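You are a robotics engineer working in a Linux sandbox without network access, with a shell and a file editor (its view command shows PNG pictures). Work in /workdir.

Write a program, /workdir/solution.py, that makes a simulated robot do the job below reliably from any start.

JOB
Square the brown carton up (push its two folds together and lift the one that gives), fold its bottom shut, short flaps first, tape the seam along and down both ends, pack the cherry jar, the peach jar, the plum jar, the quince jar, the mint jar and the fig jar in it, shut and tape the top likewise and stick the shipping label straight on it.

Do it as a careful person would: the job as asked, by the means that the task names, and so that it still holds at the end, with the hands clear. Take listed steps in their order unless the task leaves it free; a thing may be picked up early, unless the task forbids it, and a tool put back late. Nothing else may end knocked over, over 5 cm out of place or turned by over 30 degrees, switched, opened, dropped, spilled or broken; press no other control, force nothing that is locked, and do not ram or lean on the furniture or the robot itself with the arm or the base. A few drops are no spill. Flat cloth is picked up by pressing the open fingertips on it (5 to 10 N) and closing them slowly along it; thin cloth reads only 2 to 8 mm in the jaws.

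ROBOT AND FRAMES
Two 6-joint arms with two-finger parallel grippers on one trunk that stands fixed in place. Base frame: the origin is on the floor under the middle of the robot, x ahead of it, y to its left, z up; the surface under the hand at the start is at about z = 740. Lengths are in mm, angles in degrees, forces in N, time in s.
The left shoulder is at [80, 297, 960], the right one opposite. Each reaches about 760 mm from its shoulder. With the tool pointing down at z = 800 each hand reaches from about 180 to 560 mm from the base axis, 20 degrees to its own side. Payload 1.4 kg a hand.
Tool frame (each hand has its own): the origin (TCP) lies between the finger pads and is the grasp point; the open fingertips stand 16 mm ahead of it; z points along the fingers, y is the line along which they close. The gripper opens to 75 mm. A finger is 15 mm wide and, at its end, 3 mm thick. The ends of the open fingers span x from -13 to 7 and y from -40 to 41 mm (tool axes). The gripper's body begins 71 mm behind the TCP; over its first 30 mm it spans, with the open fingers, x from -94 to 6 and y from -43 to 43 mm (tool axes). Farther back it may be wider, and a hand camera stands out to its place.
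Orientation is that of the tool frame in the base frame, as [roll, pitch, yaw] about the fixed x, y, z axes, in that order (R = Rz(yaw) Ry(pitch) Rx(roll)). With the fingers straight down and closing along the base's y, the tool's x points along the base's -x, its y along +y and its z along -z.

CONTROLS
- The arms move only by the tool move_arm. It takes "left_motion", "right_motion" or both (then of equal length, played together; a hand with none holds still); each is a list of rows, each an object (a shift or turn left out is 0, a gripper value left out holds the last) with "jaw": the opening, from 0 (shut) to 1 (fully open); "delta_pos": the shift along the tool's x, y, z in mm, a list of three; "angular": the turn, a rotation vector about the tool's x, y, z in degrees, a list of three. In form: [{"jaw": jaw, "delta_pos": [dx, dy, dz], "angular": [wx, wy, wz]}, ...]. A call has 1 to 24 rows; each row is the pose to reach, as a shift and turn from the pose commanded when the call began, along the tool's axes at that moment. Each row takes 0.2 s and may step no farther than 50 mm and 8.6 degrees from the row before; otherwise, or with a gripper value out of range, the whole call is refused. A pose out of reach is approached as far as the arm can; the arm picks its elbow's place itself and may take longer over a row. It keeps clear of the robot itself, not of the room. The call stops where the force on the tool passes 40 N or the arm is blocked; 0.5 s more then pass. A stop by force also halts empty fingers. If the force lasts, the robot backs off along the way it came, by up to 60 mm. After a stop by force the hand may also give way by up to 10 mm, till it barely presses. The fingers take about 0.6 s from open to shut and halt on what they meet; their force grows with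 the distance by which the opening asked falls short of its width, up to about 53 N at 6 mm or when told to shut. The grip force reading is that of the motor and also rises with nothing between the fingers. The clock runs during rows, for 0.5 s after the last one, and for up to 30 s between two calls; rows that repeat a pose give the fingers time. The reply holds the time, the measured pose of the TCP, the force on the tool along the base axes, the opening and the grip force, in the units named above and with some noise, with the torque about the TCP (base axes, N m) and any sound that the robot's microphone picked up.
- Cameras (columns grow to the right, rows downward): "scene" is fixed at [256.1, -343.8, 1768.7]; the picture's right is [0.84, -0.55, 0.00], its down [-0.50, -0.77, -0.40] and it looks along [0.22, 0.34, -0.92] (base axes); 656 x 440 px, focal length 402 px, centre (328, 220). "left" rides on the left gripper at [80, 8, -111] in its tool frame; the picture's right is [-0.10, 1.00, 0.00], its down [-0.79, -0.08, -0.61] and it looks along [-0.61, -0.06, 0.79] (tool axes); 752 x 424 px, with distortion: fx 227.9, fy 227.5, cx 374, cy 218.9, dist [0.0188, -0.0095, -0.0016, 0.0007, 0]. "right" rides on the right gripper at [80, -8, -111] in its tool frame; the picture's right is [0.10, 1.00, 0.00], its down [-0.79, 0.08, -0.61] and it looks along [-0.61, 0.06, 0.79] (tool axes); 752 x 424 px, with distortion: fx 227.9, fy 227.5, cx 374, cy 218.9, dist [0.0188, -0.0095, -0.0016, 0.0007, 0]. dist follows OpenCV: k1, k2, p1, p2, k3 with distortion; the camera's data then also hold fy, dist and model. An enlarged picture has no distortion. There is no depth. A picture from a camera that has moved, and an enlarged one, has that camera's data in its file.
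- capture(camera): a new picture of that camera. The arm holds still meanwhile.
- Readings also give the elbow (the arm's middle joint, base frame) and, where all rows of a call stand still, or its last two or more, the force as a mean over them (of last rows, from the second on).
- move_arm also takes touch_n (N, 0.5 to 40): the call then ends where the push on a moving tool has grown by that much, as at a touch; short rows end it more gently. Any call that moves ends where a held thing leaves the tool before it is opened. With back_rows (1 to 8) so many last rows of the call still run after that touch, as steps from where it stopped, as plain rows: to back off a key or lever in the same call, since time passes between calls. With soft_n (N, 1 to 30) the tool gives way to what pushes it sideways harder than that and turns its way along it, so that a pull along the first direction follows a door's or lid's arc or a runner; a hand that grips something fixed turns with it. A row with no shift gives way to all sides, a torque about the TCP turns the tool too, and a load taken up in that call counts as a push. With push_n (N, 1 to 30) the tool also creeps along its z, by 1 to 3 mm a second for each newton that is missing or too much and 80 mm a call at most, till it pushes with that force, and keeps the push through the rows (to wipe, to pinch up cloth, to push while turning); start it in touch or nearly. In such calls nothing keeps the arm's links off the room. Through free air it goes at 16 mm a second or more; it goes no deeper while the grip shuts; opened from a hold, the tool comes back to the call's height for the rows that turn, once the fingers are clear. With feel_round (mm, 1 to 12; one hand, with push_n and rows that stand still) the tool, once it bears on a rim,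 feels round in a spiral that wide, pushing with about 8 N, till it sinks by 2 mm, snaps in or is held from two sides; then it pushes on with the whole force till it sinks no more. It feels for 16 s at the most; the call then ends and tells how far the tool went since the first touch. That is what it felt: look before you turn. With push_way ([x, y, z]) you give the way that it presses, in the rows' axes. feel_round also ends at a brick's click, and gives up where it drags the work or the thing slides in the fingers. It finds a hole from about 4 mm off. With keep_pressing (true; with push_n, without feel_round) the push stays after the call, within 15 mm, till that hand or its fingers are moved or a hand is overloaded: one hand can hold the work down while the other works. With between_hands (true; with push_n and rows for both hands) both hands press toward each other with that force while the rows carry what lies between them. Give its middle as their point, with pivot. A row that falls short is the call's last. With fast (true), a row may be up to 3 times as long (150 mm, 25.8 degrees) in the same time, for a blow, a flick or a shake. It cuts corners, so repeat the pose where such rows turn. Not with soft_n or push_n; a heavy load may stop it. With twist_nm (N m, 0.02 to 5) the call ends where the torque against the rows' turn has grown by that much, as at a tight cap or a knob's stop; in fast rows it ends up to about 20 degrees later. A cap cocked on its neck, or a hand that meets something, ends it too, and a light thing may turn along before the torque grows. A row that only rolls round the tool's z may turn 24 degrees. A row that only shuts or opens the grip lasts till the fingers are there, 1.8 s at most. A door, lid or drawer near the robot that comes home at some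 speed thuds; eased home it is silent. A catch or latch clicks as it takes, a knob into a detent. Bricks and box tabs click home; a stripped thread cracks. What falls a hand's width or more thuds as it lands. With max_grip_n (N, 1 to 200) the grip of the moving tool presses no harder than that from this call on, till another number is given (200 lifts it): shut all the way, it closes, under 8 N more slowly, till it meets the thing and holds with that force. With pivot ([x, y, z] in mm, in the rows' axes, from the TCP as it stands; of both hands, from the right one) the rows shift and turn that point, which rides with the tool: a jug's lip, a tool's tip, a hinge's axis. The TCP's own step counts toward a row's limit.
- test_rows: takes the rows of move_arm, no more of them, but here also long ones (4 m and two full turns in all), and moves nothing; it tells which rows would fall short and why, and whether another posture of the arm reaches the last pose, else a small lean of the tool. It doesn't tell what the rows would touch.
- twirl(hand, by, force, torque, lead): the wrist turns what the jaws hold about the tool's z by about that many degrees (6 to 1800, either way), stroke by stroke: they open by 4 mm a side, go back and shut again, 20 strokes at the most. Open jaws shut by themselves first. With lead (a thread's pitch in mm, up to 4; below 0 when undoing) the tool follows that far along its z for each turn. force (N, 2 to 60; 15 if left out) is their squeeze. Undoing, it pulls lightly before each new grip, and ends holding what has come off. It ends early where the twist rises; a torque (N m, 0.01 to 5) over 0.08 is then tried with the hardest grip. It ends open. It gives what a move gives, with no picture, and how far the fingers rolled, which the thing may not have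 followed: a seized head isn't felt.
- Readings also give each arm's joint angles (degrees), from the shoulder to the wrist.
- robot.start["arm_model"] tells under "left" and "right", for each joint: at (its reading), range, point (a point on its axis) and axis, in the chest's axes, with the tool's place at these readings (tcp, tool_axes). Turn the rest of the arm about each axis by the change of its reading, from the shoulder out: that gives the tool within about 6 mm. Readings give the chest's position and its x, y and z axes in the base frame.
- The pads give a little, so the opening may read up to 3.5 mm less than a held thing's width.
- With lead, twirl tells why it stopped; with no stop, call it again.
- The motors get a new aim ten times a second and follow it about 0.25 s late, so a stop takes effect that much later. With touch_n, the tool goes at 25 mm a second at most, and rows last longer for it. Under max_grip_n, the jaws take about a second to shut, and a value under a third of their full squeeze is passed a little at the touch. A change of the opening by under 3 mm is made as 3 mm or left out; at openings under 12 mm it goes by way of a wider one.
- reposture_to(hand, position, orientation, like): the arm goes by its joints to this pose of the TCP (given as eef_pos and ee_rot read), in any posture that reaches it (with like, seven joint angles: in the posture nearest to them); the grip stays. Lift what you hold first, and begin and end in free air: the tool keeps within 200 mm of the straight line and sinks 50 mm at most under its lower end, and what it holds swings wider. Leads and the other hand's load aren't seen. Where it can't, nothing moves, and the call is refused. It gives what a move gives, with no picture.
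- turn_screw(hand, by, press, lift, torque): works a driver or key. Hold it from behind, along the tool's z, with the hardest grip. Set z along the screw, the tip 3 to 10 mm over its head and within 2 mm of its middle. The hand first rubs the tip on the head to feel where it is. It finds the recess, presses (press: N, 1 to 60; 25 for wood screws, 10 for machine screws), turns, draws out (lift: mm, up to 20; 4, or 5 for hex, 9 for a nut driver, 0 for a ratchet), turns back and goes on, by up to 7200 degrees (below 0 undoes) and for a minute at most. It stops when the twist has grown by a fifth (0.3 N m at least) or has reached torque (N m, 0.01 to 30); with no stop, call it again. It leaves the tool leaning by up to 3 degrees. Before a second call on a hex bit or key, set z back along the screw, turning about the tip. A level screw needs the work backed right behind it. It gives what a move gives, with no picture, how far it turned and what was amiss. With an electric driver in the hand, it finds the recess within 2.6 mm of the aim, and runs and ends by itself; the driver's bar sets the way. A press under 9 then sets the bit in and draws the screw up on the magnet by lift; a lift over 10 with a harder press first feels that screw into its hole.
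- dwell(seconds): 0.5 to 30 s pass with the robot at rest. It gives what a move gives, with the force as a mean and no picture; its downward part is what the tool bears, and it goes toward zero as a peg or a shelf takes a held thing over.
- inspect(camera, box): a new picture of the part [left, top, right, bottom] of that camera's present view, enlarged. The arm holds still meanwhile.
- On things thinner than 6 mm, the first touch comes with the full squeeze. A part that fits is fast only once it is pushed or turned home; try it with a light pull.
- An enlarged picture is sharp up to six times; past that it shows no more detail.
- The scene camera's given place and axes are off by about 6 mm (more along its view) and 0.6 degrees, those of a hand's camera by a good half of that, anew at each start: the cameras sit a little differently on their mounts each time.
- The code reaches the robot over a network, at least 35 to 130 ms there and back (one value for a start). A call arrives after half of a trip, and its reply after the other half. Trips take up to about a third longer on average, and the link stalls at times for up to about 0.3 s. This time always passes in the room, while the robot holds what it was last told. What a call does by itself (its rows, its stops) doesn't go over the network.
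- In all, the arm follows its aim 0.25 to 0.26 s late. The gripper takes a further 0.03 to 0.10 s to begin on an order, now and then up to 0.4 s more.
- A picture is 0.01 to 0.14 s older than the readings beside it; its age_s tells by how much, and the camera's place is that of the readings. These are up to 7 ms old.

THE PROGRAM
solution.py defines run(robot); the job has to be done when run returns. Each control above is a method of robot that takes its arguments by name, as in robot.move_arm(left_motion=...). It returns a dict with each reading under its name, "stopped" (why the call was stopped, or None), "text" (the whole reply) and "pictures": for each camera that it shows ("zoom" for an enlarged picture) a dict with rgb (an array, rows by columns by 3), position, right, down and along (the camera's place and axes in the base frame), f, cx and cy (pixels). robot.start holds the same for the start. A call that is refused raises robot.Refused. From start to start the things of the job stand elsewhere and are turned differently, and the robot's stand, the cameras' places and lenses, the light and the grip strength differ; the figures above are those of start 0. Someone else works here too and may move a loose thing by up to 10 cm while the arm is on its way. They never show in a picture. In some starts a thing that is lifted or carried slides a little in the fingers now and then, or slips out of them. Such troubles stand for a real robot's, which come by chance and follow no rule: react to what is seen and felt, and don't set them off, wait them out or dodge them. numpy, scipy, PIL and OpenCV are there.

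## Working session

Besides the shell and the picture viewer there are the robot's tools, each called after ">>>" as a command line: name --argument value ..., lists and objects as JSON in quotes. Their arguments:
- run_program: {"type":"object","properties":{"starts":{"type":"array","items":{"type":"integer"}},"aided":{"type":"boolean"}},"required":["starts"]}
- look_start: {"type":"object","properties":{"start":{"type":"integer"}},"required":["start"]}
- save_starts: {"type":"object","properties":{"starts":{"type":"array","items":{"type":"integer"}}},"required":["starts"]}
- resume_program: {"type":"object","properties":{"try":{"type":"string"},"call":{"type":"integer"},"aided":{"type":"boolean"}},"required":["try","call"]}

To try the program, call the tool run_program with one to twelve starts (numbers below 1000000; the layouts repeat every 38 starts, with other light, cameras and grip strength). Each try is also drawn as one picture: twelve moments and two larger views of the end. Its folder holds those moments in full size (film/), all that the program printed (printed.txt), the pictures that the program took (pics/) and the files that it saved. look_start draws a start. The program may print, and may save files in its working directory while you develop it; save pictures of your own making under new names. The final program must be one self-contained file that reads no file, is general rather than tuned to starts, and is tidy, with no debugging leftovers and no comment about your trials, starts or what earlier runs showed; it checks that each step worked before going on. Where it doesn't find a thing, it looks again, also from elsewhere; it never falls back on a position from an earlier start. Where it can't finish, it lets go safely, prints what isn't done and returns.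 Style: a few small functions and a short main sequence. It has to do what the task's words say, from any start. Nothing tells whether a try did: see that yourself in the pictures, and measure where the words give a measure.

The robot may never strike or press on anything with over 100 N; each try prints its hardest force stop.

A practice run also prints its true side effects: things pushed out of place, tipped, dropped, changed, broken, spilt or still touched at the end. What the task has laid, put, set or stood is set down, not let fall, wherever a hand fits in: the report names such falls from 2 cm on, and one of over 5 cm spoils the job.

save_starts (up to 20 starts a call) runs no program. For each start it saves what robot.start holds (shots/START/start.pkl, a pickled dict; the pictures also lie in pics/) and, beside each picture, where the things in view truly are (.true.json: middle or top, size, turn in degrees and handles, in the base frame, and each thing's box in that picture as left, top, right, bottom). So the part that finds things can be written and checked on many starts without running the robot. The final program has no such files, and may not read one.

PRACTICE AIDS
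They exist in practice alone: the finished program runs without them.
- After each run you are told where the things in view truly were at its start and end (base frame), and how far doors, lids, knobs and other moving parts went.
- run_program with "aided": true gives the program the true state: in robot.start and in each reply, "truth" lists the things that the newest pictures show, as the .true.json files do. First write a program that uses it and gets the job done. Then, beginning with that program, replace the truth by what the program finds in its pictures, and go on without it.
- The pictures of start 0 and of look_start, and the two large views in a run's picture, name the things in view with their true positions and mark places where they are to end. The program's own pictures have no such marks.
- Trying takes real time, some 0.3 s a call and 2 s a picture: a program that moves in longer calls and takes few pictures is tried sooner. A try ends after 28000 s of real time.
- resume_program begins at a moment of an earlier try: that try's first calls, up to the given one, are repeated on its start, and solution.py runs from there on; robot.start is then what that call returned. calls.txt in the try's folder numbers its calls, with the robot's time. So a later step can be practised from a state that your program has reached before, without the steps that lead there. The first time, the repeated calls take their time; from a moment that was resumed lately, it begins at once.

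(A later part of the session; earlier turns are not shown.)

```bash
cd /workdir/src; cat room.py plan.py survey.py
```

```text
# ---------------------------------------------------------------- the room

def likeliest(views, thing, shifts, offsets):
    """The state among these shifts that lays the thing's rim best on the views, and how well it does."""
    borne, shown = contrast(views, thing, moves_about(vec(*thing.state[:2], 0), shifts * (1, 1, 0), shifts * Z), offsets)
    score = borne / (shown + shown.max() / 8 + 1)
    return thing.state + shifts[score.argmax()], score.max()


def pinpoint(views, thing):
    """Fits the thing, whose state is nearly right, to the views that show it well. Returns the best support."""
    n, best = len(thing.state), 0.0
    doubt = np.diag(np.r_[thing.spread(), np.zeros(48)] ** 2)
    for view in views:
        x, after, support = refine(view, thing, doubt)
        if support > 0.5:
            thing.state, doubt = thing.state + x[:n], after
        best = max(best, support)
    return best


def refind(views, thing):
    """Fits a known thing anew, where it was or moved off by a hand's width. Returns whether the views show it."""
    before, fits = thing.state, []
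    for radius, swing, step in ((12, 6, 4), (120, thing.swing, 8)):
        thing.state = before + np.r_[search(views, thing, radius, swing, step), np.zeros(len(before) - 3)]
        fits.append((pinpoint(views, thing), thing.state))
        if fits[-1][0] > 0.8:
            break
    support, thing.state = max(fits + [(0.6, before)], key=lambda fit: fit[0])
    return support > 0.6


def lid_scores(views, spots):
    """How much a white lid with a darker rim seems to lie over each spot."""
    ring, tops = disc(0, 0, 0, 1), np.column_stack([spots, np.full(len(spots), TABLE + LID)])
    borne = shown = 0
    for view in views:
        ray = view.camera()[:3, 3] - tops
        (inner, seen), (outer, also) = [view.sample(view.tints['white'], tops[:, None] + r * ring) for r in (13, 24)]
        weight = (500 * ray[:, 2] / norm(ray, axis=1) ** 2) ** 2 * (seen & also).all(1)
        borne, shown = borne + weight * (inner - outer).mean(1) / 2, shown + weight
    return borne / (shown + 0.7)


class Room:
    """The table and what is known to stand on it."""
    SPOTS = grid(np.arange(150, 850, 5), np.arange(-700, 700, 5))

    def __init__(self):
        self.carton = self.gun = self.gun_home = self.kept = self.label = self.board = self.rim = None
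        self.jars, self.packed, self.lifted = [], [], []

    def things(self):
        return [thing for thing in (self.carton, self.gun, self.kept, self.label, self.board, *self.jars) if thing and thing not in self.lifted]

    def clearance(self, points, but=(), radii=0):
        """How far each set of points, or balls, keeps from all things but these."""
        return np.min([(distance(points, *part) - radii).min(-1) for thing in self.things() if thing not in but for part in thing.solids()], 0)

    def inland(self, points):
        """How far each point lies inside the table's edge."""
        along = unit(np.roll(self.rim, -1, 0) - self.rim)
        d = points[..., None, :2] - self.rim
        return (along[:, 0] * d[..., 1] - along[:, 1] * d[..., 0]).min(-1)

    def find_table(self, views):
        samples = [view.sample(view.tints['teal'], np.column_stack([self.SPOTS, np.full(len(self.SPOTS), TABLE)])) for view in views]
        teal, seen = sum((tint > 0) & seen for tint, seen in samples), sum(seen for _, seen in samples)
        top = cv2.morphologyEx(((teal > 0.75 * seen) & (teal > 0)).reshape(140, -1).astype(np.uint8), cv2.MORPH_OPEN, np.ones((5, 5)))
        self.rim = cv2.approxPolyDP(cv2.convexHull(self.SPOTS[top.ravel() > 0].astype('f4')), 5, True)[:, 0].astype(float)

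    def find_fixtures(self, views):
        """Looks for those of the gun, the label and the sheet that are not yet found."""
        def found(thing, bounds, steps, offsets):
            thing.state, score = likeliest(views, thing, spread(bounds, steps), offsets)
            return thing if score > 0.28 and pinpoint(views, thing) > 0.7 else None

        self.board = self.board or found(Board((680, 0, 0)), (220, 300, 40), (14, 20, 5), (12, 25))
        self.label = self.label or found(Label((550, 0, 0)), (290, 640, 60), (13, 13, 15), (7, 14))
        self.gun = self.gun or found(Gun(likeliest(views, Hub((450, 0, 0)), spread((320, 650, 0), (8, 8, 1)), (6, 10))[0]), (8, 8, 180), (4, 4, 2), (5, 9))

    def likeliest_lid(self, views, spots, but=()):
        """The free one of these spots over which the views best show a lid, and how well they do."""
        spots = spots[(self.inland(spots) > 10) & (self.clearance(np.column_stack([spots, np.full(len(spots), TABLE + 5)])[:, None], but) > 15)]
        scores = lid_scores(views, spots)
        return (vec(*spots[scores.argmax()], 0), scores.max()) if len(spots) else (None, 0)

    def find_jars(self, views, count):
        while len(self.jars) < count:
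            state, score = self.likeliest_lid(views, self.SPOTS)
            if score < 0.25:
                break
            self.jars.append(Jar(state))
            pinpoint(views, self.jars[-1])

    def renew(self, views, thing):
        """Finds a known thing anew; returns whether the views show it."""
        if thing not in self.jars:
            return refind(views, thing)
        for radius in (12, 130):
            state, score = self.likeliest_lid(views, thing.state[:2] + spread((radius, radius), (3, 3)), [thing])
            if score > 0.3:
                thing.state = state
                pinpoint(views, thing)
                return True
        return False


# ---------------------------------------------------------------- keeping clear

def hand_points(width):
    """Points on the skin of a hand with its jaws this wide open, in tool axes: 24 on the fingers, then the rest."""
    finger = np.vstack([np.linspace(FINGER[k], FINGER[k + 4], 3) for k in (1, 3, 5, 7)]) + (0, width / 2, 0)
    return np.vstack([finger, finger * (1, -1, 1), grid((-94, -60, -27, 7), (-44, 0, 44), (-68, -90)), grid((-75, -13), (-32, 32), (-125, -160, -195)), CAMERA])


def forearm(side, T):
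    """Points along the middle of the forearm, from the elbow to the wrist."""
    q = joints(side, T)[..., None]
    (s, c), upper, fore = sincos(-SIGN[side] * q[..., 0, :]), sincos(q[..., 1, :]), sincos(q[..., 1, :] + q[..., 2, :] - 13.8)
    out, up = [264 * a + b * np.linspace(0, 252, 6) for a, b in zip(upper, fore)]
    return np.stack([60 + c * (20 + out), 300 * SIGN[side] + s * (20 + out), 960 + up], -1)


def limb(side, T, width, load=np.zeros((0, 3))):
    """Hand, load and forearm as balls: their centres and radii."""
    hand = at(T, np.vstack([hand_points(width), load]))
    return np.concatenate([hand, forearm(side, T)], -2), np.r_[np.zeros(hand.shape[-2]), [42] * 6]


def apart(one, other):
    """The gap between two limbs."""
    return (norm(one[0][..., None, :] - other[0][..., None, :, :], axis=-1) - one[1][:, None] - other[1]).min((-1, -2))


def merit(ease, enough):
    """Ease counts for nothing past enough, and much where it is scant."""
    return np.minimum(ease, enough) + 8 * np.minimum(ease - 4, 0)


def frames(spots, z=TABLE):
    """The poses of these rows of x, y and yaw."""
    return moves_about(np.zeros(3), spots * (1, 1, 0) + z * Z, spots * Z)


def mirrored(side, target, azimuth, dip, spin, distance):
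    """A gaze that is given for the left hand, for either hand."""
    k = SIGN[side]
    return gaze(vec(*target) * (1, k, 1), k * azimuth, dip, k * spin, distance)


REST = {side: mirrored(side, (440, 20, 790), -55, 40, 15, 520) for side in SIDES}
OTHER = {LEFT: RIGHT, RIGHT: LEFT}


class Cell(Rig):
    """The robot in its room."""

    def __init__(self, robot):
        super().__init__(robot)
        self.room = Room()

    def view(self, side):
        return View(self.arm[side], self.arm[OTHER[side]], self.call('capture', camera=side)['pictures'][side])

    def load(self, side, thing, grip):
        """Notes that the hand holds the thing, with the tool at grip in the thing's frame."""
        arm = self.arm[side]
        arm.thing, arm.grip, arm.load = thing, grip, at(inv(grip), thing.outline())
        arm.weight, arm.centre = thing.weight, at(inv(grip), thing.centre)
        self.room.lifted.append(thing)

    def release(self, side, place, opening):
        """Lets go of what the hand holds, which now stands at this x, y and yaw."""
        arm = self.arm[side]
        arm.thing.state = vec(*place)
        self.room.lifted.remove(arm.thing)
        arm.unload()
        self.grip(side, opening)

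    def ease(self, side, poses, but=(), width=0):
        """About how many degrees or double millimetres the arm has to spare at each pose, before its limits, the table or a thing."""
        centres, radii = limb(side, poses, width)
        return np.minimum(margin(side, poses), np.minimum(self.room.clearance(centres, but, radii), centres[..., 24:, 2].min(-1) - TABLE + 6) / 2)

    def easiest(self, side, options, but=(), width=0, costs=0, enough=15):
        """The index and ease of the best of these options, each of which is some poses that are all needed."""
        eases = self.ease(side, np.array(options), but, width).min(1)
        best = (merit(eases, enough) - costs).argmax()
        return best, eases[best]

    def freedom(self, side, poses, width):
        """How far the arm and its load keep from the table, the things and the other arm at each pose."""
        other = self.arm[OTHER[side]]
        centres, radii = own = limb(side, poses, width, self.arm[side].load)
        gaps = self.room.clearance(centres, (), radii), centres[..., 2].min(-1) - TABLE, apart(own, limb(other.side, other.goal, other.jaw, other.load)) - 25
        return np.min(gaps, 0)

    def travel(self, side, T, jaw=None):
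        """Takes the hand to T through free air."""
        A, width = self.goal(side), max(self.arm[side].jaw, jaw or 0)
        if norm(gap(A, T)) < 0.1 and jaw in (None, self.arm[side].jaw):
            return
        exits, entries = [[[]] + [[B] for B in (raised(E, 40), raised(E, 90), raised(E, 160), E @ pose((0, 0, -70)), sweep(side, E, REST[side], 2)[0])
                                  if margin(side, B) > 3] for E in (A, T)]

        def rated(stops):
            path = np.array([P for a, b in zip([A] + stops, stops + [T]) for P in sweep(side, a, b)])
            room = np.minimum(self.freedom(side, path, width), 6 * margin(side, path) + 10)
            return (np.maximum(28 - room, 0) ** 2).sum() / 20 + len(path), room, path

        ways = [rated([])]
        if ways[0][1].min() < 28:
            ways += [rated(first + middle + last) for first in exits for last in entries for middle in ([], [REST[side]])]
        _, room, path = min(ways, key=lambda way: way[0])
        if room.min() < min(0, room[0], room[-1]) - 3:
            raise Trouble(f'the {side} hand has no free way')
        self.go(side, *path, jaw=jaw, push=(0, 0, 0), step=45)

    def rest(self, *sides):
        for side in sides or SIDES:
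            self.travel(side, REST[side], jaw=None if self.arm[side].thing else 0)

    def look(self, side, target, distance=330):
        """A view of the target from the nearest good place."""
        azimuth = bearing(target - (60, 300 * SIGN[side], 0))
        ways = grid((-30, 0, 30), (70, 60, 50, 40), (-40, 0, 40), (0, 80))
        options = [[gaze(target, azimuth + aside, dip, spin, distance + more)] for aside, dip, spin, more in ways]
        self.travel(side, options[self.easiest(side, options, costs=np.abs(ways - (0, 70, 0, 0)) @ (0.02, 0.2, 0.02, 0.05))[0]][0])
        return self.view(side)

    def best_place(self, spots, z, needs, body, but, feet, costs=0, width=0, enough=18):
        """Of these places for a thing, the one at which the hands' needs (side, pose in the thing's frame) and its body fit best, and how well."""
        places = frames(spots, z)
        scores = np.min([margin(side, places @ T) for side, T in needs] + [self.room.inland(at(places, feet)).min(1) / 2], 0)
        costs = costs + 0 * scores
        rank = merit(scores, enough) - costs
        best = (-np.inf, None, None)
        for part in np.array_split(np.argsort(-rank), len(rank) // 200 + 1):
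            if rank[part[0]] <= best[0]:
                break
            eases = np.min([scores[part], self.room.clearance(at(places[part], body), but) / 2] + [self.ease(side, places[part] @ T, but, width) for side, T in needs], 0)
            merits = merit(eases, enough) - costs[part]
            best = max(best, (merits.max(), spots[part[merits.argmax()]], eases[merits.argmax()]), key=lambda entry: entry[0])
        return best[1:]


# ---------------------------------------------------------------- looking round

CALIBRATION_GAZES = [((430, 20, 750), *way) for way in ((-50, 45, 90, 380), (-20, 45, -30, 380), (-20, 45, -90, 320), (-70, 75, -110, 320),
                                                        (-90, 40, -30, 320), (-60, 25, -60, 380), (-80, 30, 30, 380))]
SIDE_GAZES = [((560, 200, 770), -12, 52, 0, 400), ((520, 420, 770), 12, 52, 0, 400), ((260, 420, 770), 90, 60, 0, 340)]
MORE_GAZES = [((620, 60, 770), -25, 45, 0, 420), ((640, 400, 770), 10, 45, 0, 400), ((400, 540, 770), 45, 52, 0, 380), ((300, 150, 770), -80, 58, 0, 340)]


def calibrate(cell, view, doubt):
    """Learns the arms' faults from a view of the flat carton. Returns the doubt that is left of both."""
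    carton, before, unknown = cell.room.carton, cell.room.carton.state, doubt[0, 0] > 900

    def fit(shift, doubt):
        carton.state = before + np.r_[shift, np.zeros(9)]
        x, after, support = refine(view, carton, doubt, aim_error(view, carton), (14, 10, 6, 4, 3, 2, 2))
        return support * (x @ np.linalg.pinv(doubt, 1e-9) @ x < 60), carton.state + x[:12], x[12:], after

    fits = [fit((0, 0, yaw), doubt) for yaw in ((0, 180) if unknown else (0,))]
    if max(entry[0] for entry in fits) < 0.7:
        carton.state = before
        shift = search([view], carton, 130, 45, 10)
        moved = [fit(shift + (0, 0, yaw), doubt + np.diag(np.r_[50, 50, 10, np.zeros(57)] ** 2)) for yaw in ((0, 180) if unknown else (0,))]
        fits += [entry for entry in moved if entry[0] > 0.8]
    _, carton.state, change, after = max(fits + [(0.75 if unknown else 0.55, before, np.zeros(48), doubt)], key=lambda entry: entry[0])
    for side, part in zip(SIDES, change.reshape(2, 24)):
        cell.arm[side].learn(cell.arm[side].fault + part)
    return after


def tour(cell, side, gazes):
    for way in gazes:
        cell.go(side, *sweep(side, cell.goal(side), mirrored(side, *way)), step=45)
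        yield cell.view(side)
    cell.go(side, *sweep(side, cell.goal(side), REST[side]), step=45)


def survey(cell):
    """Calibrates both arms on the flat carton and finds the things."""
    room = cell.room
    cell.move({side: sweep(side, cell.goal(side), REST[side]) for side in SIDES}, jaw=dict.fromkeys(SIDES, 0), step=45)
    views = [cell.view(side) for side in SIDES]
    room.carton = Carton((420, 30, 0, 178, *[0] * 8))
    room.carton.state[:3] += search(views, room.carton, 200, 90, 14)
    doubt = np.diag(np.r_[50, 50, 10, np.zeros(9), FAULT_SPREAD, FAULT_SPREAD] ** 2)
    for view in views:
        doubt = calibrate(cell, view, doubt)
    close = []
    for side in SIDES:
        for k, view in enumerate(tour(cell, side, CALIBRATION_GAZES + SIDE_GAZES)):
            if k < len(CALIBRATION_GAZES):
                doubt = calibrate(cell, view, doubt)
            (close if k < len(CALIBRATION_GAZES) else views).append(view)
    if doubt[0, 0] > 100:
        raise Trouble('the flat carton was not found')
    room.carton.state[2] = wrapped(room.carton.state[2])
    room.find_table(views + close)
    for more in ([], MORE_GAZES):
        views += [view for side in SIDES if more for view in tour(cell, side, more)]
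        room.find_fixtures(views)
        room.find_jars(views + close, 6)
        if room.gun and room.label and len(room.jars) == 6:
            room.gun_home = Gun(room.gun.state)
            return
    raise Trouble('not all things were found')


def fit_flaps(views, carton, flaps):
    """Gives each of these flaps the bend that the views bear out clearly better than the expected one."""
    def score(k, bend):
        carton.state[4 + k] = bend
        borne, shown = contrast(views, carton, np.eye(4)[None], (4, 8))
        return borne[0] - 0.3 * shown[0]

    for k in flaps:
        expected = carton.state[4 + k]
        carton.state[4 + k] = max([expected, *range(-20, 95, 8)], key=lambda bend: score(k, bend) - abs(bend - expected) / 20 - 2 * (bend != expected))


def see_carton(cell, *sides):
    """Takes these hands (or both) to rest and finds the carton anew from there, else from nearer."""
    carton, sides = cell.room.carton, sides or SIDES
    cell.rest(*sides)
    views = [cell.view(side) for side in sides]
    for side in (*sides, None):
        refind(views, carton)
        if carton.state[3] < 172:
            fit_flaps(views, carton, range(4))
        if refind(views, carton):
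            return carton
        if side:
            views.append(cell.look(side, carton.pose()[:3, 3], 400))
            cell.rest(side)
    raise Trouble('the carton was not found')


def confirm(cell):
    """Makes sure, just before the hands close in, that the carton has not been moved."""
    carton, before = cell.room.carton, cell.room.carton.state
    seen = refind([cell.view(side) for side in SIDES], carton)
    change = carton.state - before
    if seen and (norm(change[:2]) > 12 or abs(change[2]) > 5):
        raise Trouble('the carton was moved')
    carton.state = before
```

```bash
cd /workdir/src; cat fetch.py shift.py square.py
```

```text
# ---------------------------------------------------------------- picking up and putting down

def take(cell, side, thing, choose, opening, width):
    """Picks a thing up with the grip that choose gives for its present place. Returns the tool's pose in the thing's frame."""
    arm = cell.arm[side]
    for _ in range(4):
        T = choose()
        cell.travel(side, raised(T, 70), jaw=opening)
        grip = inv(thing.pose()) @ T
        if not cell.room.renew([cell.view(side)], thing) and not cell.room.renew([cell.look(side, T[:3, 3])], thing):
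            raise Trouble(f'the {thing.name} was not found')
        if norm(gap(cell.goal(side), raised(thing.pose() @ grip, 70))[:3]) < 12:
            T = thing.pose() @ grip
            cell.go(side, raised(T, 40), T, step=14, hold=1)
            grip = inv(thing.pose()) @ arm.true()
            if abs(cell.grip(side, 0) - width) > 6:
                raise Trouble(f'the {thing.name} is not in the fingers')
            cell.load(side, thing, grip)
            cell.go(side, raised(T, 12), step=8)
            return grip
    raise Trouble(f'the {thing.name} does not keep still')


def put(cell, side, place, opening):
    """Sets what the hand holds down at this x, y and yaw."""
    arm = cell.arm[side]
    T = placed(*place) @ arm.grip
    cell.travel(side, raised(T, 18))
    cell.go(side, raised(T, -1), step=5, hold=1)
    cell.release(side, place, opening)
    cell.go(side, raised(T, 70), step=18)


def jar_grips(side, spot, leans):
    azimuth = bearing(spot[:2] - (60, 300 * SIGN[side]))
    ways = [(lean, yaw) for lean in leans for yaw in (range(-105, 106, 15) if lean == 0 else (-25, 0, 25))]
    return [pose((*spot[:2], TABLE + 55 - lean / 8), rot(Z, azimuth + yaw) @ rot(Y, -lean) @ DOWN) for lean, yaw in ways], np.array(ways)


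def jar_grip(cell, side, jar, leans=(0, 15, 30, 40, 50, 57, 64)):
    """The best grip on a jar, upright if that can be, and its ease."""
    grips, ways = jar_grips(side, jar.state, leans)
    best, ease = cell.easiest(side, [[T, raised(T, 70)] for T in grips], [jar], 68, ways[:, 0] / 10 + np.abs(ways[:, 1]) / 100, 9)
    return grips[best], ease


def astray(spots):
    """How far jars at these spots are from the store left of the work, where the left hand can take them from above."""
    reach = norm(spots[..., :2] - (60, 300), axis=-1)
    return np.maximum(345 - spots[..., 1], 0) / 3 + np.maximum(reach - 425, 0)


def store_jar(cell, side, jar):
    """Moves a jar to the store, or as far toward it as this hand can."""
    grip = take(cell, side, jar, lambda: jar_grip(cell, side, jar)[0], 68, 49)
    spots = grid(np.arange(240, 640, 15), np.arange(-100, 600, 15), range(-75, 76, 15))
    spots[:, 2] -= bearing(grip[:3, 1]) - 90
    spots[:, 2] += np.degrees(np.arctan2(spots[:, 1] - 300 * SIGN[side], spots[:, 0] - 60))
    costs = astray(spots - (0, 25, 0)) / 8 + norm(spots[:, :2] - (380, 520), axis=1) / 150
    place, ease = cell.best_place(spots, TABLE, [(side, grip), (side, raised(grip, 70))], disc(0, 0, 30, 36), [jar], disc(0, 0, 0, 25), costs, 68, 9)
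    put(cell, side, place if ease > 2 else jar.state, 68)


def clear_jars(cell):
    """Stores the jars that stand in the way of the work or too far off to be packed."""
    for _ in range(14):
        strays = [jar for jar in cell.room.jars if astray(jar.state) > 0 or jar_grip(cell, LEFT, jar, (0,))[1] < 2]
        if not strays:
            return
        eases = {(side, jar): min(jar_grip(cell, side, jar)[1], 7) - 5 * (side == RIGHT) + astray(jar.state) / 500 for side in SIDES for jar in strays}
        side, jar = max(eases, key=eases.get)
        cell.rest(OTHER[side])
        store_jar(cell, side, jar)
    raise Trouble('the jars are still in the way')


# The gun is moved with the hand's camera toward its butt, but can only be worked with the camera toward its roller.
CARRY_GRIPS = [pose((-125 + lean, -27, 23), rot(Y, -lean) @ DOWN) for lean in (20, 10, 0)]
WORK_GRIP = pose((-75.5, -27, 25), rot(Y, -25) @ DOWN @ rot(Z, 180))


def take_gun(cell, grips, *places):
    """Takes the gun by the one of these grips that best suits where it lies and these other places."""
    gun = cell.room.gun

    def choose():
        options = [[raised(G @ grip, h) for G in (gun.pose(), *places) for h in (0, 70)] for grip in grips]
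        return options[cell.easiest(RIGHT, options, [gun, cell.room.gun_home], 55, np.arange(len(grips)) / 2, 8)[0]][0]

    return take(cell, RIGHT, gun, choose, 55, 21.5)


def gun_park(cell, grips):
    """A place for the gun off to the right that suits these grips and the working grip."""
    gun, spots = cell.room.gun, grid(np.arange(200, 620, 15), np.arange(-660, -150, 15), range(-180, 180, 10))
    costs = np.maximum(at(frames(spots), gun.outline())[..., 1].max(1) + 400, 0) / 15
    needs = [(RIGHT, raised(grip, h)) for grip in grips + [WORK_GRIP] for h in (0, 70)]
    return cell.best_place(spots, TABLE, needs, gun.outline(), [gun], disc(0, 0, 0, 60), costs, 55, 12)[0]


def park_gun(cell):
    """Lays the gun out of the way, turned so that it can be taken for work."""
    grip = take_gun(cell, CARRY_GRIPS)
    put(cell, RIGHT, gun_park(cell, [grip]), 55)
    cell.rest(RIGHT)


def return_gun(cell):
    home, cell.room.kept = cell.room.gun_home, None
    take_gun(cell, CARRY_GRIPS, home.pose())
    put(cell, RIGHT, home.state, 55)


# ---------------------------------------------------------------- moving the carton

OUT = np.array([-Y, X, Y, -X])
HUG_SPOT = vec(5, 0, 16)


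def level(carton):
    """The level frame at the carton's middle that all work on it is given in."""
    return placed(*carton.state[:3], carton.pose()[2, 3])


def shell(carton):
    """Points on the carton in its level frame, and on the ground that it needs to turn on."""
    points = skin(*carton.bounds()) @ carton.axes.T
    return np.vstack([points, disc(0, 0, points[:, 2].min(), min(norm(points[:, :2], axis=1).max(), 135))])


def drags():
    """Holds with a fingertip of each hand pressed on the flat carton."""
    return [{side: pose((0, 0, 0), rot(Z, a)) @ held((0, k * min(108 / (abs(sincos(a)[0]) + 0.01), 140), 4), rot(X, -22 * k) @ rot(Y, -lean) @ DOWN)
             for side, k in SIGN.items()} for a in (-60, -40, -20, 0, 20, 40) for lean in (10, 30)]


def pinches(carton):
    """Holds on one of the long flaps that stand up."""
    return [{side: pose(76.7 * OUT[k] + 88 * Z, rot(Y, -lean) @ DOWN)} for k in (0, 2) if abs(carton.state[4 + k]) < 20 for side in SIDES for lean in (10, 25, 38)]


def hugs(carton, yaws=(0, 90)):
    """Holds between both hands' fingertips on the middle of two walls; the wrists stand back by the swings."""
    return [{side: pose((0, 0, 0), rot(Z, yaw)) @ held(k * (115.5 if yaw else 80.5) * Y, rot(Y, swing) @ frame(-0.72 * k * Y - 0.69 * Z, -X) @ rot(Y, -7), HUG_SPOT)
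             for (side, k), swing in zip(SIGN.items(), swings)} for yaw in yaws for swings in ((-62, -40), (-55, -48), (-45, -58), (-35, -35), (-15, -15))]


def drag(cell, hold, path):
    for side, T in hold.items():
        cell.travel(side, raised(path[0] @ T, 30), jaw=0)
    confirm(cell)
    cell.move({side: path[0] @ T for side, T in hold.items()}, step=8, push=dict.fromkeys(hold, -7 * Z))
    cell.move({side: [F @ T for F in path] for side, T in hold.items()}, step=12, hold=2)
    cell.move({side: raised(cell.goal(side), 40) for side in hold}, step=12, push=dict.fromkeys(hold, 0 * Z))


def carry(cell, hold, path):
    (side, T), = hold.items()
    cell.travel(side, raised(path[0] @ T, 70), jaw=40)
    confirm(cell)
    cell.go(side, path[0] @ T, step=15)
    cell.grip(side, 0)
    cell.go(side, *[raised(F @ T, 3) for F in path], path[-1] @ T, step=15)
    cell.go(side, cell.arm[side].true())
    cell.grip(side, 30)
    cell.go(side, raised(cell.goal(side), 70))


def hug(cell, hold, path):
    outward = {side: unit(at(T, HUG_SPOT)) for side, T in hold.items()}

    def both(places, off=0, force=0, **options):
        cell.move({side: [F @ pose(off * outward[side]) @ T for F in places] for side, T in hold.items()},
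                  push={side: -force * places[-1][:3, :3] @ outward[side] for side in hold}, **options)

    for side, T in hold.items():
        cell.travel(side, path[0] @ pose(35 * outward[side]) @ T, jaw=0)
        cell.arm[side].spot = HUG_SPOT
    confirm(cell)
    both(path[:1], 3, step=10)
    both(path[:1] * 4, force=15)
    both(path, force=15, step=15)
    both(path[-1:] * 4)
    both(path[-1:], 35, step=10)
    for arm in cell.arm.values():
        arm.unload()


def carton_place(cell, needs, body, z, feet, spots=None):
    """The best place near the carton's present one for these needs, and its ease."""
    carton = cell.room.carton
    if spots is None:
        spots = grid(np.arange(270, 600, 15), np.arange(-200, 201, 20), np.arange(-112.5, 38, 7.5))
    costs = norm(spots[:, :2] - carton.state[:2], axis=1) / 80 + np.abs(spots[:, 2] - carton.state[2]) / 30
    return cell.best_place(spots, z, needs, body, [carton], feet, costs)


def footing(carton):
    return 0.9 * corners(*carton.bounds()) @ carton.axes.T


def plan_shift(cell, holds, needs, body, then=()):
    """The hold that takes the carton to the best place for the needs and for these further moves: hold, path and ease."""
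    carton, F, plans = cell.room.carton, level(cell.room.carton), []
    for hold in holds:
        first = min(cell.ease(side, np.array([F @ T, raised(F @ T, 50)]), [carton]).min() for side, T in hold.items())
        if first > 1:
            held_needs = [(side, move @ T) for side, T in hold.items() for move in (np.eye(4), pose(50 * Z), *then)]
            place, ease = carton_place(cell, needs + held_needs, body, F[2, 3], footing(carton))
            plans.append((min(ease, first + 6), hold, place))
    if not plans:
        raise Trouble('no hand can move the carton')
    ease, hold, place = max(plans, key=lambda plan: plan[0])
    return hold, list(frames(np.linspace(carton.state[:3], place, 9), F[2, 3])), ease


def bring(cell, needs, body=np.zeros((0, 3)), enough=7):
    """Moves the carton until the hands' needs, and these points of what they carry, fit where it stands. Returns its level frame."""
    carton = cell.room.carton
    for tries_left in (3, 2, 1, 0):
        ease = carton_place(cell, needs, np.vstack([body, 0 * Z]), level(carton)[2, 3], footing(carton), carton.state[None, :3])[1]
        if ease > enough or not tries_left:
            break
        mover, holds = (drag, drags()) if carton.state[3] > 172 else (carry, pinches(carton)) if pinches(carton) else (hug, hugs(carton))
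        hold, path, better = plan_shift(cell, holds, needs, np.vstack([body, shell(carton)]))
        if better < ease + 2 or better < 2 < ease:
            break
        mover(cell, hold, path)
        carton.state[:3] = *path[-1][:2, 3], bearing(path[-1][:3, 0])
        see_carton(cell)
    if ease < 0:
        raise Trouble('there is no room to work on the carton')
    return level(carton)


def resting(F, points):
    """The pose F, raised or lowered until the lowest of these points in it is on the table."""
    return raised(F, TABLE - at(F, points)[:, 2].min())


def tip_over(cell):
    """Turns the carton a quarter turn away from the robot between both hands."""
    carton = cell.room.carton
    points, height = corners(*carton.bounds()) @ carton.axes.T, level(carton)[2, 3]

    def tumble(share):
        return raised(resting(pose((-50 * share, 0, 0), rot(Y, 90 * share)), points), 4 + 8 * np.sin(np.pi * share) - height)

    body = np.vstack([at(tumble(share), shell(carton)) for share in (0, 0.3, 0.6, 1)])
    hold, path, ease = plan_shift(cell, hugs(carton, (0,)), [], body, [tumble(0.5), tumble(1), raised(tumble(1), 30)])
    if ease < 0:
        raise Trouble('there is no room to turn the carton over')
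    path = [path[0]] + [raised(F, 4) for F in path] + [path[-1] @ tumble(share) for share in np.linspace(0.05, 1, 20)] + [raised(path[-1] @ tumble(1), -4)]
    hug(cell, hold, path)
    carton.state[:3], carton.axes = (*path[-1][:2, 3], bearing(path[-1][:3, 1]) - 90), rot(Y, 90) @ carton.axes
    if carton.axes[2, 2] < -0.5:
        carton.axes, carton.state[3:] = np.eye(3), (180 - carton.state[3], *carton.state[[8, 11, 10, 9, 4, 7, 6, 5]])
    see_carton(cell)


def turn_over(cell):
    while cell.room.carton.state[8] < 45:
        tip_over(cell)


# ---------------------------------------------------------------- squaring the carton
# The flat carton's level frame has x along the tube and y toward the fold that lies on the table.

HOOK_JAW, HOOK_BEND = 22, 42


def flap_axes(bend):
    """The tool along the near long flap of the upper wall, when that is bent out this far."""
    return rot(Y, bend) @ rot(Z, 22) @ frame(X, -Y)


def on_flap(rise, bend=HOOK_BEND, radius=32):
    """The fingertips on that flap, this far from its crease, when the short walls have risen by this angle."""
    s, c = sincos(rise)
    return held(vec(-46, 75 - 150 * c, 150 * s - 0.9) - radius * rot(Y, bend) @ X, flap_axes(bend))


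def under_flap(x, height):
    """The lower fingertip at this height above the table, at the middle of that flap."""
    return held((x, -75, height - 6.1), flap_axes(HOOK_BEND), (7, HOOK_JAW / 2, 16))


def fold_stop(off=0, height=0):
    return held((-65, 194 + off, height - 6.1), rot(X, -32) @ DOWN)


HOLD_DOWN = held((0, 85, 4), rot(X, -25) @ rot(Y, -10) @ DOWN)


def hook_flap(cell):
    """Holds the flat carton down with the left hand, while the right one gets under the upper flap's overhang, lifts it and pinches it."""
    F = bring(cell, [(LEFT, HOLD_DOWN), (RIGHT, under_flap(-142, 3)), (RIGHT, under_flap(-142, 40)), (RIGHT, on_flap(2))], enough=3)
    cell.travel(LEFT, raised(F @ HOLD_DOWN, 30), jaw=0)
    cell.travel(RIGHT, F @ under_flap(-142, 40), jaw=HOOK_JAW)
    confirm(cell)
    cell.move({LEFT: F @ HOLD_DOWN, RIGHT: F @ under_flap(-138, 4)}, push={LEFT: -15 * Z}, step=8)
    cell.go(RIGHT, F @ under_flap(-126, 3), step=5)
    cell.go(RIGHT, F @ under_flap(-117, 3), push=6 * F[:3, 0], step=3)
    cell.go(RIGHT, F @ under_flap(-116, 14), step=1.4)
    cell.go(RIGHT, *[F @ under_flap(-46 - 66 * c, 8.7 + 66 * s) for s, c in map(sincos, (12, 20, 28, 36, 44))], push=4 * F[:3, 0], step=5)
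    cell.go(RIGHT, F @ on_flap(2) @ pose((0, -HOOK_JAW / 2 + 2, 0)), push=0 * Z, step=6, hold=1)
    cell.go(RIGHT, F @ on_flap(2), jaw=0, step=3, hold=3)
    cell.go(LEFT, raised(F @ HOLD_DOWN, 40), push=0 * Z, step=12)
    return F


def open_tube(cell, F):
    """Pushes the folds together and lifts the one that gives, on past square, so that the walls spring back to it."""
    carton = cell.room.carton
    needs = [(RIGHT, on_flap(rise)) for rise in (2, 45, 90, 120, 152)] + [(LEFT, fold_stop()), (LEFT, fold_stop(25, 40))]
    place, ease = carton_place(cell, needs, np.vstack([shell(carton), skin((-121, 180, 40), (121, 320, 150))]), F[2, 3], footing(carton))
    cell.travel(LEFT, REST[LEFT])
    path = frames(np.linspace(carton.state[:3], place, 5), F[2, 3])
    cell.go(RIGHT, *path @ on_flap(2), step=15, hold=2)
    F, carton.state[:3] = path[-1], place
    left = F[:3, 1]
    cell.travel(LEFT, F @ fold_stop(12, 30))
    cell.go(LEFT, F @ fold_stop(8, 4), F @ fold_stop(0, 0), push=-8 * Z, step=6)
    shifted = F @ pose(6 * Y)
    cell.go(RIGHT, shifted @ on_flap(2), push=6 * left, step=3)
    cell.go(RIGHT, *[shifted @ on_flap(rise) for rise in range(5, 31, 3)])
    cell.go(RIGHT, *[shifted @ on_flap(rise) for rise in range(35, 106, 5)], push=3 * left - 2 * Z)
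    cell.go(RIGHT, shifted @ on_flap(110), push=1 * left - 6 * Z, step=5)
    cell.go(LEFT, F @ fold_stop(30, 10), F @ fold_stop(130, 110), push=0 * Z)
    cell.go(LEFT, *sweep(LEFT, cell.goal(LEFT), REST[LEFT]), step=45)
    cell.go(RIGHT, *[shifted @ on_flap(rise) for rise in range(115, 151, 5)], push=-5 * Z, hold=3)
    cell.go(RIGHT, *[shifted @ on_flap(rise) for rise in range(145, 89, -5)], push=0 * Z)
    return shifted


def stand_up(cell, F):
    """Tips the open tube, still held by its flap, onto its far end where its short flaps can be folded."""
    carton, lying = cell.room.carton, F @ pose((0, 75, 72.4))
    points = corners((-121.3, -113.5, -78.5), (121.3, 113.5, 78.5))

    def grip(bend):
        return inv(lying) @ F @ on_flap(90, bend)

    upright = pose((0, 0, 0), rot(Z, 90) @ rot(Y, 90))
    needs = SHORT_NEEDS + [(RIGHT, upright @ grip(0)), (RIGHT, raised(upright @ grip(0), 70)), (RIGHT, pose(22 * Z, rot(Z, 90) @ rot(Y, 45)) @ grip(20))]
    start = vec(*lying[:2, 3], bearing(lying[:3, 0]) - 90)
    carton.state = vec(*start, 90, *[0] * 8)
    carton.axes = np.eye(3)
    place, ease = carton_place(cell, needs, shell(carton), level(carton)[2, 3], footing(carton))
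    shares = np.linspace(0, 1, 13)[1:]
    path = [resting(placed(*start + share * (place - start)) @ pose((0, 0, 0), rot(Z, 90) @ rot(Y, 90 * share)), points) for share in shares]
    cell.go(RIGHT, *[B @ grip(HOOK_BEND - 54 * share) for B, share in zip(path, shares)], path[-1] @ grip(0), step=15)
    carton.state[:3] = place
    cell.grip(RIGHT, 30)
    cell.go(RIGHT, raised(cell.goal(RIGHT), 70))


def square_up(cell):
    stand_up(cell, open_tube(cell, hook_flap(cell)))
    see_carton(cell)
```

>>> run_program --starts '[0,20,26,16]' --aided true

```text
start 0: the program ran to its end; ended at 173 s after 74 calls; force stops 0; side effects: none; picture: runs/059_start0/film.png
truly, at the start (base frame, mm): cherry jar middle [309.0, 326.0, 770.0], turned 97.0 degrees; brown carton inside top [446.0, 82.0, 818.0], turned -100.0 degrees; peach jar middle [533.0, 352.0, 770.0], turned -122.0 degrees; plum jar middle [638.0, 96.0, 770.0], turned 178.0 degrees; quince jar middle [450.0, 271.0, 770.0], turned -102.0 degrees; mint jar middle [346.0, 230.0, 770.0], turned -161.0 degrees; fig jar middle [637.0, 280.0, 770.0], turned -55.0 degrees; shipping label middle [539.0, -456.0, 815.0], turned -91.0 degrees; brown carton back bottom flap middle [376.0, -58.0, 751.0], turned to 0.0 degrees (shut 90.0, open 0.0); brown carton front bottom flap middle [402.0, 90.0, 742.0], turned to 0.0 degrees (shut 90.0, open 0.0); brown carton back wall middle [458.0, -72.0, 751.0], turned to 178.0 degrees (shut 90.0, open 0.0); brown carton left bottom flap middle [412.0, 124.0, 748.0], turned to 0.0 degrees (shut 90.0, open 0.0); brown carton left wall middle [491.0, 110.0, 748.0], turned to 2.0 degrees (shut 90.0, open 0.0); brown carton back top flap middle [541.0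, -87.0, 751.0], turned to 0.0 degrees (shut 90.0, open 0.0); brown carton front top flap middle [567.0, 60.0, 742.0], turned to 0.0 degrees (shut 90.0, open 0.0); brown carton left top flap middle [570.0, 96.0, 748.0], turned to 0.0 degrees (shut 90.0, open 0.0)
truly, at the end (base frame, mm): brown carton middle [484.0, 75.0, 742.0], turned -100.0 degrees; cherry jar middle [309.0, 326.0, 770.0], turned 97.0 degrees; brown carton inside top [445.0, 82.0, 818.0], turned -100.0 degrees; peach jar middle [523.0, 360.0, 770.0], turned -107.0 degrees; plum jar middle [370.0, 527.0, 770.0], turned -54.0 degrees; quince jar middle [450.0, 271.0, 770.0], turned -102.0 degrees; mint jar middle [346.0, 230.0, 770.0], turned -161.0 degrees; fig jar middle [454.0, 487.0, 770.0], turned -41.0 degrees; shipping label middle [539.0, -456.0, 815.0], turned -91.0 degrees; brown carton left bottom flap middle [411.0, 124.0, 748.0], turned to 0.0 degrees (shut 90.0, open 0.0); brown carton left wall middle [490.0, 110.0, 748.0], turned to 2.0 degrees (shut 90.0, open 0.0); brown carton left top flap middle [569.0, 96.0, 748.0], turned to 0.0 degrees (shut 90.0, open 0.0); brown carton front bottom flap middle [401.0, 90.0, 742.0], turned to 0.0 degrees (shut 90.0, open 0.0); brown carton front top flap middle [567.0, 61.0, 742.0], turned to 0.0 degrees (shut 90.0, open 0.0); brown carton right bottom flap middle [373.0, -93.0, 744.0], turned to -0.0 degrees (shut 90.0, open 0.0); brown carton back bottom flap middle [376.0, -58.0, 751.0], turned to 0.0 degrees (shut 90.0, open 0.0)
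truly, parts that move: brown carton back bottom flap turns from 90 (shut) to 0 (open) degrees: 0 at the start, 0 to 0 on the way, 0 at the end; brown carton front bottom flap turns from 90 (shut) to 0 (open) degrees: 0 at the start, 0 to 0 on the way, 0 at the end; brown carton back wall turns from 90 (shut) to 0 (open) degrees: 178 at the start, 178 to 178 on the way, 178 at the end; brown carton left bottom flap turns from 90 (shut) to 0 (open) degrees: 0 at the start, 0 to 0 on the way, 0 at the end; brown carton left wall turns from 90 (shut) to 0 (open) degrees: 2 at the start, 2 to 2 on the way, 2 at the end; brown carton back top flap turns from 90 (shut) to 0 (open) degrees: 0 at the start, 0 to 0 on the way, 0 at the end; brown carton front top flap turns from 90 (shut) to 0 (open) degrees: 0 at the start, 0 to 0 on the way, 0 at the end; brown carton left top flap turns from 90 (shut) to 0 (open) degrees: 0 at the start, 0 to 0 on the way, 0 at the end

start 20: the program ran to its end; ended at 364 s after 163 calls; force stops 0; side effects: post jar is still touched; picture: runs/059_start20/film.png
truly, at the start (base frame, mm): brown carton middle [332.0, 91.0, 742.0], turned -91.0 degrees; cherry jar middle [275.0, 354.0, 770.0], turned -71.0 degrees; brown carton inside top [292.0, 92.0, 818.0], turned -91.0 degrees; peach jar middle [254.0, 262.0, 770.0], turned 62.0 degrees; plum jar middle [521.0, 45.0, 770.0], turned -31.0 degrees; quince jar middle [483.0, 268.0, 770.0], turned -106.0 degrees; mint jar middle [578.0, 239.0, 770.0], turned -171.0 degrees; fig jar middle [507.0, 446.0, 770.0], turned 176.0 degrees; shipping label middle [386.0, -473.0, 815.0], turned -109.0 degrees; brown carton back bottom flap middle [244.0, -57.0,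 751.0], turned to 0.0 degrees (shut 90.0, open 0.0); brown carton back wall middle [328.0, -59.0, 751.0], turned to 178.0 degrees (shut 90.0, open 0.0); brown carton front bottom flap middle [248.0, 93.0, 742.0], turned to 0.0 degrees (shut 90.0, open 0.0); brown carton left bottom flap middle [253.0, 128.0, 748.0], turned to 0.0 degrees (shut 90.0, open 0.0); brown carton left wall middle [332.0, 126.0, 748.0], turned to 2.0 degrees (shut 90.0, open 0.0); brown carton back top flap middle [412.0, -61.0, 751.0], turned to 0.0 degrees (shut 90.0, open 0.0); brown carton front top flap middle [415.0, 89.0, 742.0], turned to 0.0 degrees (shut 90.0, open 0.0)
truly, at the end (base frame, mm): brown carton middle [332.0, 91.0, 742.0], turned -91.0 degrees; cherry jar middle [275.0, 354.0, 770.0], turned -71.0 degrees; brown carton inside top [292.0, 92.0, 818.0], turned -91.0 degrees; peach jar middle [305.0, 483.0, 770.0], turned 128.0 degrees; plum jar middle [380.0, 519.0, 770.0], turned 62.0 degrees; quince jar middle [367.0, 407.0, 770.0], turned -137.0 degrees; mint jar middle [346.0, 589.0, 770.0], turned -61.0 degrees; fig jar middle [402.0, 462.0, 773.0], turned 135.0 degrees; shipping label middle [386.0, -473.0, 815.0], turned -109.0 degrees; ball of twine middle [720.0, 560.0, 775.0], turned -90.0 degrees; red tape gun middle [339.0, -247.0, 769.0], turned 4.0 degrees; brown carton left top flap middle [412.0, 124.0, 748.0], turned to 0.0 degrees (shut 90.0, open 0.0); brown carton left wall middle [332.0, 126.0, 748.0], turned to 2.0 degrees (shut 90.0, open 0.0); brown carton right bottom flap middle [247.0, -92.0, 744.0], turned to -0.0 degrees (shut 90.0, open 0.0); brown carton front top flap middle [415.0, 89.0, 742.0], turned to 0.0 degrees (shut 90.0, open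 0.0); brown carton right wall middle [327.0, -94.0, 744.0], turned to 2.0 degrees (shut 90.0, open 0.0)
truly, parts that move: brown carton back bottom flap turns from 90 (shut) to 0 (open) degrees: 0 at the start, 0 to 0 on the way, 0 at the end; brown carton back wall turns from 90 (shut) to 0 (open) degrees: 178 at the start, 178 to 178 on the way, 178 at the end; brown carton front bottom flap turns from 90 (shut) to 0 (open) degrees: 0 at the start, 0 to 0 on the way, 0 at the end; brown carton left bottom flap turns from 90 (shut) to 0 (open) degrees: 0 at the start, 0 to 0 on the way, 0 at the end; brown carton left wall turns from 90 (shut) to 0 (open) degrees: 2 at the start, 2 to 2 on the way, 2 at the end; brown carton back top flap turns from 90 (shut) to 0 (open) degrees: 0 at the start, 0 to 0 on the way, 0 at the end; brown carton front top flap turns from 90 (shut) to 0 (open) degrees: 0 at the start, 0 to 0 on the way, 0 at the end; brown carton left top flap turns from 90 (shut) to 0 (open) degrees: 0 at the start, 0 to 0 on the way, 0 at the end

start 26: the program ran to its end; ended at 192 s after 82 calls; force stops 1, the hardest at 40 N; side effects: none; picture: runs/059_start26/film.png
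truly, at the start (base frame, mm): brown carton middle [404.0, 137.0, 742.0], turned -6.0 degrees; cherry jar middle [219.0, 383.0, 770.0], turned -173.0 degrees; brown carton inside top [400.0, 97.0, 818.0], turned -6.0 degrees; peach jar middle [452.0, 282.0, 770.0], turned -17.0 degrees; plum jar middle [504.0, 387.0, 770.0], turned 65.0 degrees; quince jar middle [395.0, 496.0, 770.0], turned 178.0 degrees; mint jar middle [281.0, 467.0, 770.0], turned -178.0 degrees; fig jar middle [552.0, 299.0, 770.0], turned 111.0 degrees; shipping label middle [389.0, -399.0, 815.0], turned -102.0 degrees; brown carton left bottom flap middle [361.0, 61.0, 748.0], turned to 0.0 degrees (shut 90.0, open 0.0); brown carton left wall middle [369.0, 140.0, 748.0], turned to 2.0 degrees (shut 90.0, open 0.0); brown carton front bottom flap middle [396.0, 53.0, 742.0], turned to 0.0 degrees (shut 90.0, open 0.0); brown carton left top flap middle [377.0, 220.0, 748.0], turned to 0.0 degrees (shut 90.0, open 0.0); brown carton front top flap middle [413.0, 220.0, 742.0], turned to 0.0 degrees (shut 90.0, open 0.0); brown carton back bottom flap middle [545.0, 39.0, 751.0], turned to 0.0 degrees (shut 90.0, open 0.0); brown carton back wall middle [553.0, 122.0, 751.0], turned to 178.0 degrees (shut 90.0, open 0.0)
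truly, at the end (base frame, mm): brown carton middle [404.0, 137.0, 742.0], turned -6.0 degrees; cherry jar middle [219.0, 383.0, 770.0], turned -173.0 degrees; brown carton inside top [400.0, 97.0, 818.0], turned -6.0 degrees; peach jar middle [465.0, 446.0, 765.0], turned 130.0 degrees; plum jar middle [375.0, 410.0, 770.0], turned 44.0 degrees; quince jar middle [395.0, 496.0, 770.0], turned 178.0 degrees; mint jar middle [281.0, 467.0, 770.0], turned -178.0 degrees; fig jar middle [336.0, 565.0, 770.0], turned -40.0 degrees; shipping label middle [389.0, -399.0, 815.0], turned -102.0 degrees; brown carton front top flap middle [413.0, 220.0, 742.0], turned to 0.0 degrees (shut 90.0, open 0.0); brown carton left top flap middle [377.0, 220.0, 748.0], turned to 0.0 degrees (shut 90.0, open 0.0); brown carton back top flap middle [562.0, 205.0, 751.0], turned to 0.0 degrees (shut 90.0, open 0.0); brown carton right top flap middle [596.0, 198.0, 744.0], turned to -0.0 degrees (shut 90.0, open 0.0); ball of twine middle [770.0, 610.0, 775.0], turned -90.0 degrees; brown carton left wall middle [369.0, 140.0, 748.0], turned to 2.0 degrees (shut 90.0, open 0.0); brown carton back wall middle [553.0, 122.0, 751.0], turned to 178.0 degrees (shut 90.0, open 0.0)
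truly, parts that move: brown carton left bottom flap turns from 90 (shut) to 0 (open) degrees: 0 at the start, 0 to 0 on the way, 0 at the end; brown carton left wall turns from 90 (shut) to 0 (open) degrees: 2 at the start, 2 to 2 on the way, 2 at the end; brown carton front bottom flap turns from 90 (shut) to 0 (open) degrees: 0 at the start, 0 to 0 on the way, 0 at the end; brown carton left top flap turns from 90 (shut) to 0 (open) degrees: 0 at the start, 0 to 0 on the way, 0 at the end; brown carton front top flap turns from 90 (shut) to 0 (open) degrees: 0 at the start, 0 to 0 on the way, 0 at the end; brown carton back bottom flap turns from 90 (shut) to 0 (open) degrees: 0 at the start, 0 to 0 on the way, 0 at the end; brown carton back wall turns from 90 (shut) to 0 (open) degrees: 178 at the start, 178 to 178 on the way, 178 at the end; brown carton right bottom flap turns from 90 (shut) to 0 (open) degrees: -0 at the start, -0 to -0 on the way, -0 at the end

start 16: the program ran to its end; ended at 374 s after 179 calls; force stops 0; side effects: none; picture: runs/059_start16/film.png
truly, at the start (base frame, mm): brown carton middle [460.0, 21.0, 742.0], turned -96.0 degrees; cherry jar middle [511.0, 303.0, 770.0], turned -140.0 degrees; brown carton inside top [421.0, 25.0, 818.0], turned -96.0 degrees; peach jar middle [561.0, 182.0, 770.0], turned 13.0 degrees; plum jar middle [716.0, 39.0, 770.0], turned 118.0 degrees; quince jar middle [619.0, 299.0, 770.0], turned -37.0 degrees; mint jar middle [698.0, 206.0, 770.0], turned 126.0 degrees; fig jar middle [468.0, 186.0, 770.0], turned 0.0 degrees; shipping label middle [751.0, -509.0, 815.0], turned -107.0 degrees; brown carton back bottom flap middle [362.0, -120.0, 751.0], turned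 to 0.0 degrees (shut 90.0, open 0.0); brown carton back wall middle [446.0, -128.0, 751.0], turned to 178.0 degrees (shut 90.0, open 0.0); brown carton front bottom flap middle [377.0, 29.0, 742.0], turned to 0.0 degrees (shut 90.0, open 0.0); brown carton left bottom flap middle [384.0, 64.0, 748.0], turned to 0.0 degrees (shut 90.0, open 0.0); brown carton back top flap middle [529.0, -136.0, 751.0], turned to 0.0 degrees (shut 90.0, open 0.0); brown carton left wall middle [464.0, 56.0, 748.0], turned to 2.0 degrees (shut 90.0, open 0.0); brown carton front top flap middle [544.0, 13.0, 742.0], turned to 0.0 degrees (shut 90.0, open 0.0)
truly, at the end (base frame, mm): brown carton middle [460.0, 21.0, 742.0], turned -96.0 degrees; cherry jar middle [387.0, 331.0, 770.0], turned -133.0 degrees; brown carton inside top [421.0, 25.0, 818.0], turned -96.0 degrees; peach jar middle [465.0, 488.0, 770.0], turned 108.0 degrees; plum jar middle [716.0, 39.0, 770.0], turned 118.0 degrees; quince jar middle [382.0, 518.0, 770.0], turned 58.0 degrees; mint jar middle [378.0, 430.0, 770.0], turned 82.0 degrees; fig jar middle [462.0, 403.0, 770.0], turned 32.0 degrees; shipping label middle [751.0, -509.0, 815.0], turned -107.0 degrees; brown carton back bottom flap middle [362.0, -120.0, 751.0], turned to 0.0 degrees (shut 90.0, open 0.0); brown carton back wall middle [446.0, -128.0, 751.0], turned to 178.0 degrees (shut 90.0, open 0.0); brown carton right top flap middle [522.0, -171.0, 744.0], turned to -0.0 degrees (shut 90.0, open 0.0); brown carton back top flap middle [529.0, -136.0, 751.0], turned to 0.0 degrees (shut 90.0, open 0.0); brown carton front bottom flap middle [377.0, 29.0, 742.0], turned to 0.0 degrees (shut 90.0, open 0.0); brown carton left bottom flap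 middle [384.0, 64.0, 748.0], turned to 0.0 degrees (shut 90.0, open 0.0); brown carton left wall middle [464.0, 56.0, 748.0], turned to 2.0 degrees (shut 90.0, open 0.0)
truly, parts that move: brown carton back bottom flap turns from 90 (shut) to 0 (open) degrees: 0 at the start, 0 to 0 on the way, 0 at the end; brown carton back wall turns from 90 (shut) to 0 (open) degrees: 178 at the start, 178 to 178 on the way, 178 at the end; brown carton front bottom flap turns from 90 (shut) to 0 (open) degrees: 0 at the start, 0 to 0 on the way, 0 at the end; brown carton left bottom flap turns from 90 (shut) to 0 (open) degrees: 0 at the start, 0 to 0 on the way, 0 at the end; brown carton back top flap turns from 90 (shut) to 0 (open) degrees: 0 at the start, 0 to 0 on the way, 0 at the end; brown carton left wall turns from 90 (shut) to 0 (open) degrees: 2 at the start, 2 to 2 on the way, 2 at the end; brown carton front top flap turns from 90 (shut) to 0 (open) degrees: 0 at the start, 0 to 0 on the way, 0 at the end; brown carton right bottom flap turns from 90 (shut) to 0 (open) degrees: -0 at the start, -0 to -0 on the way, -0 at the end
```

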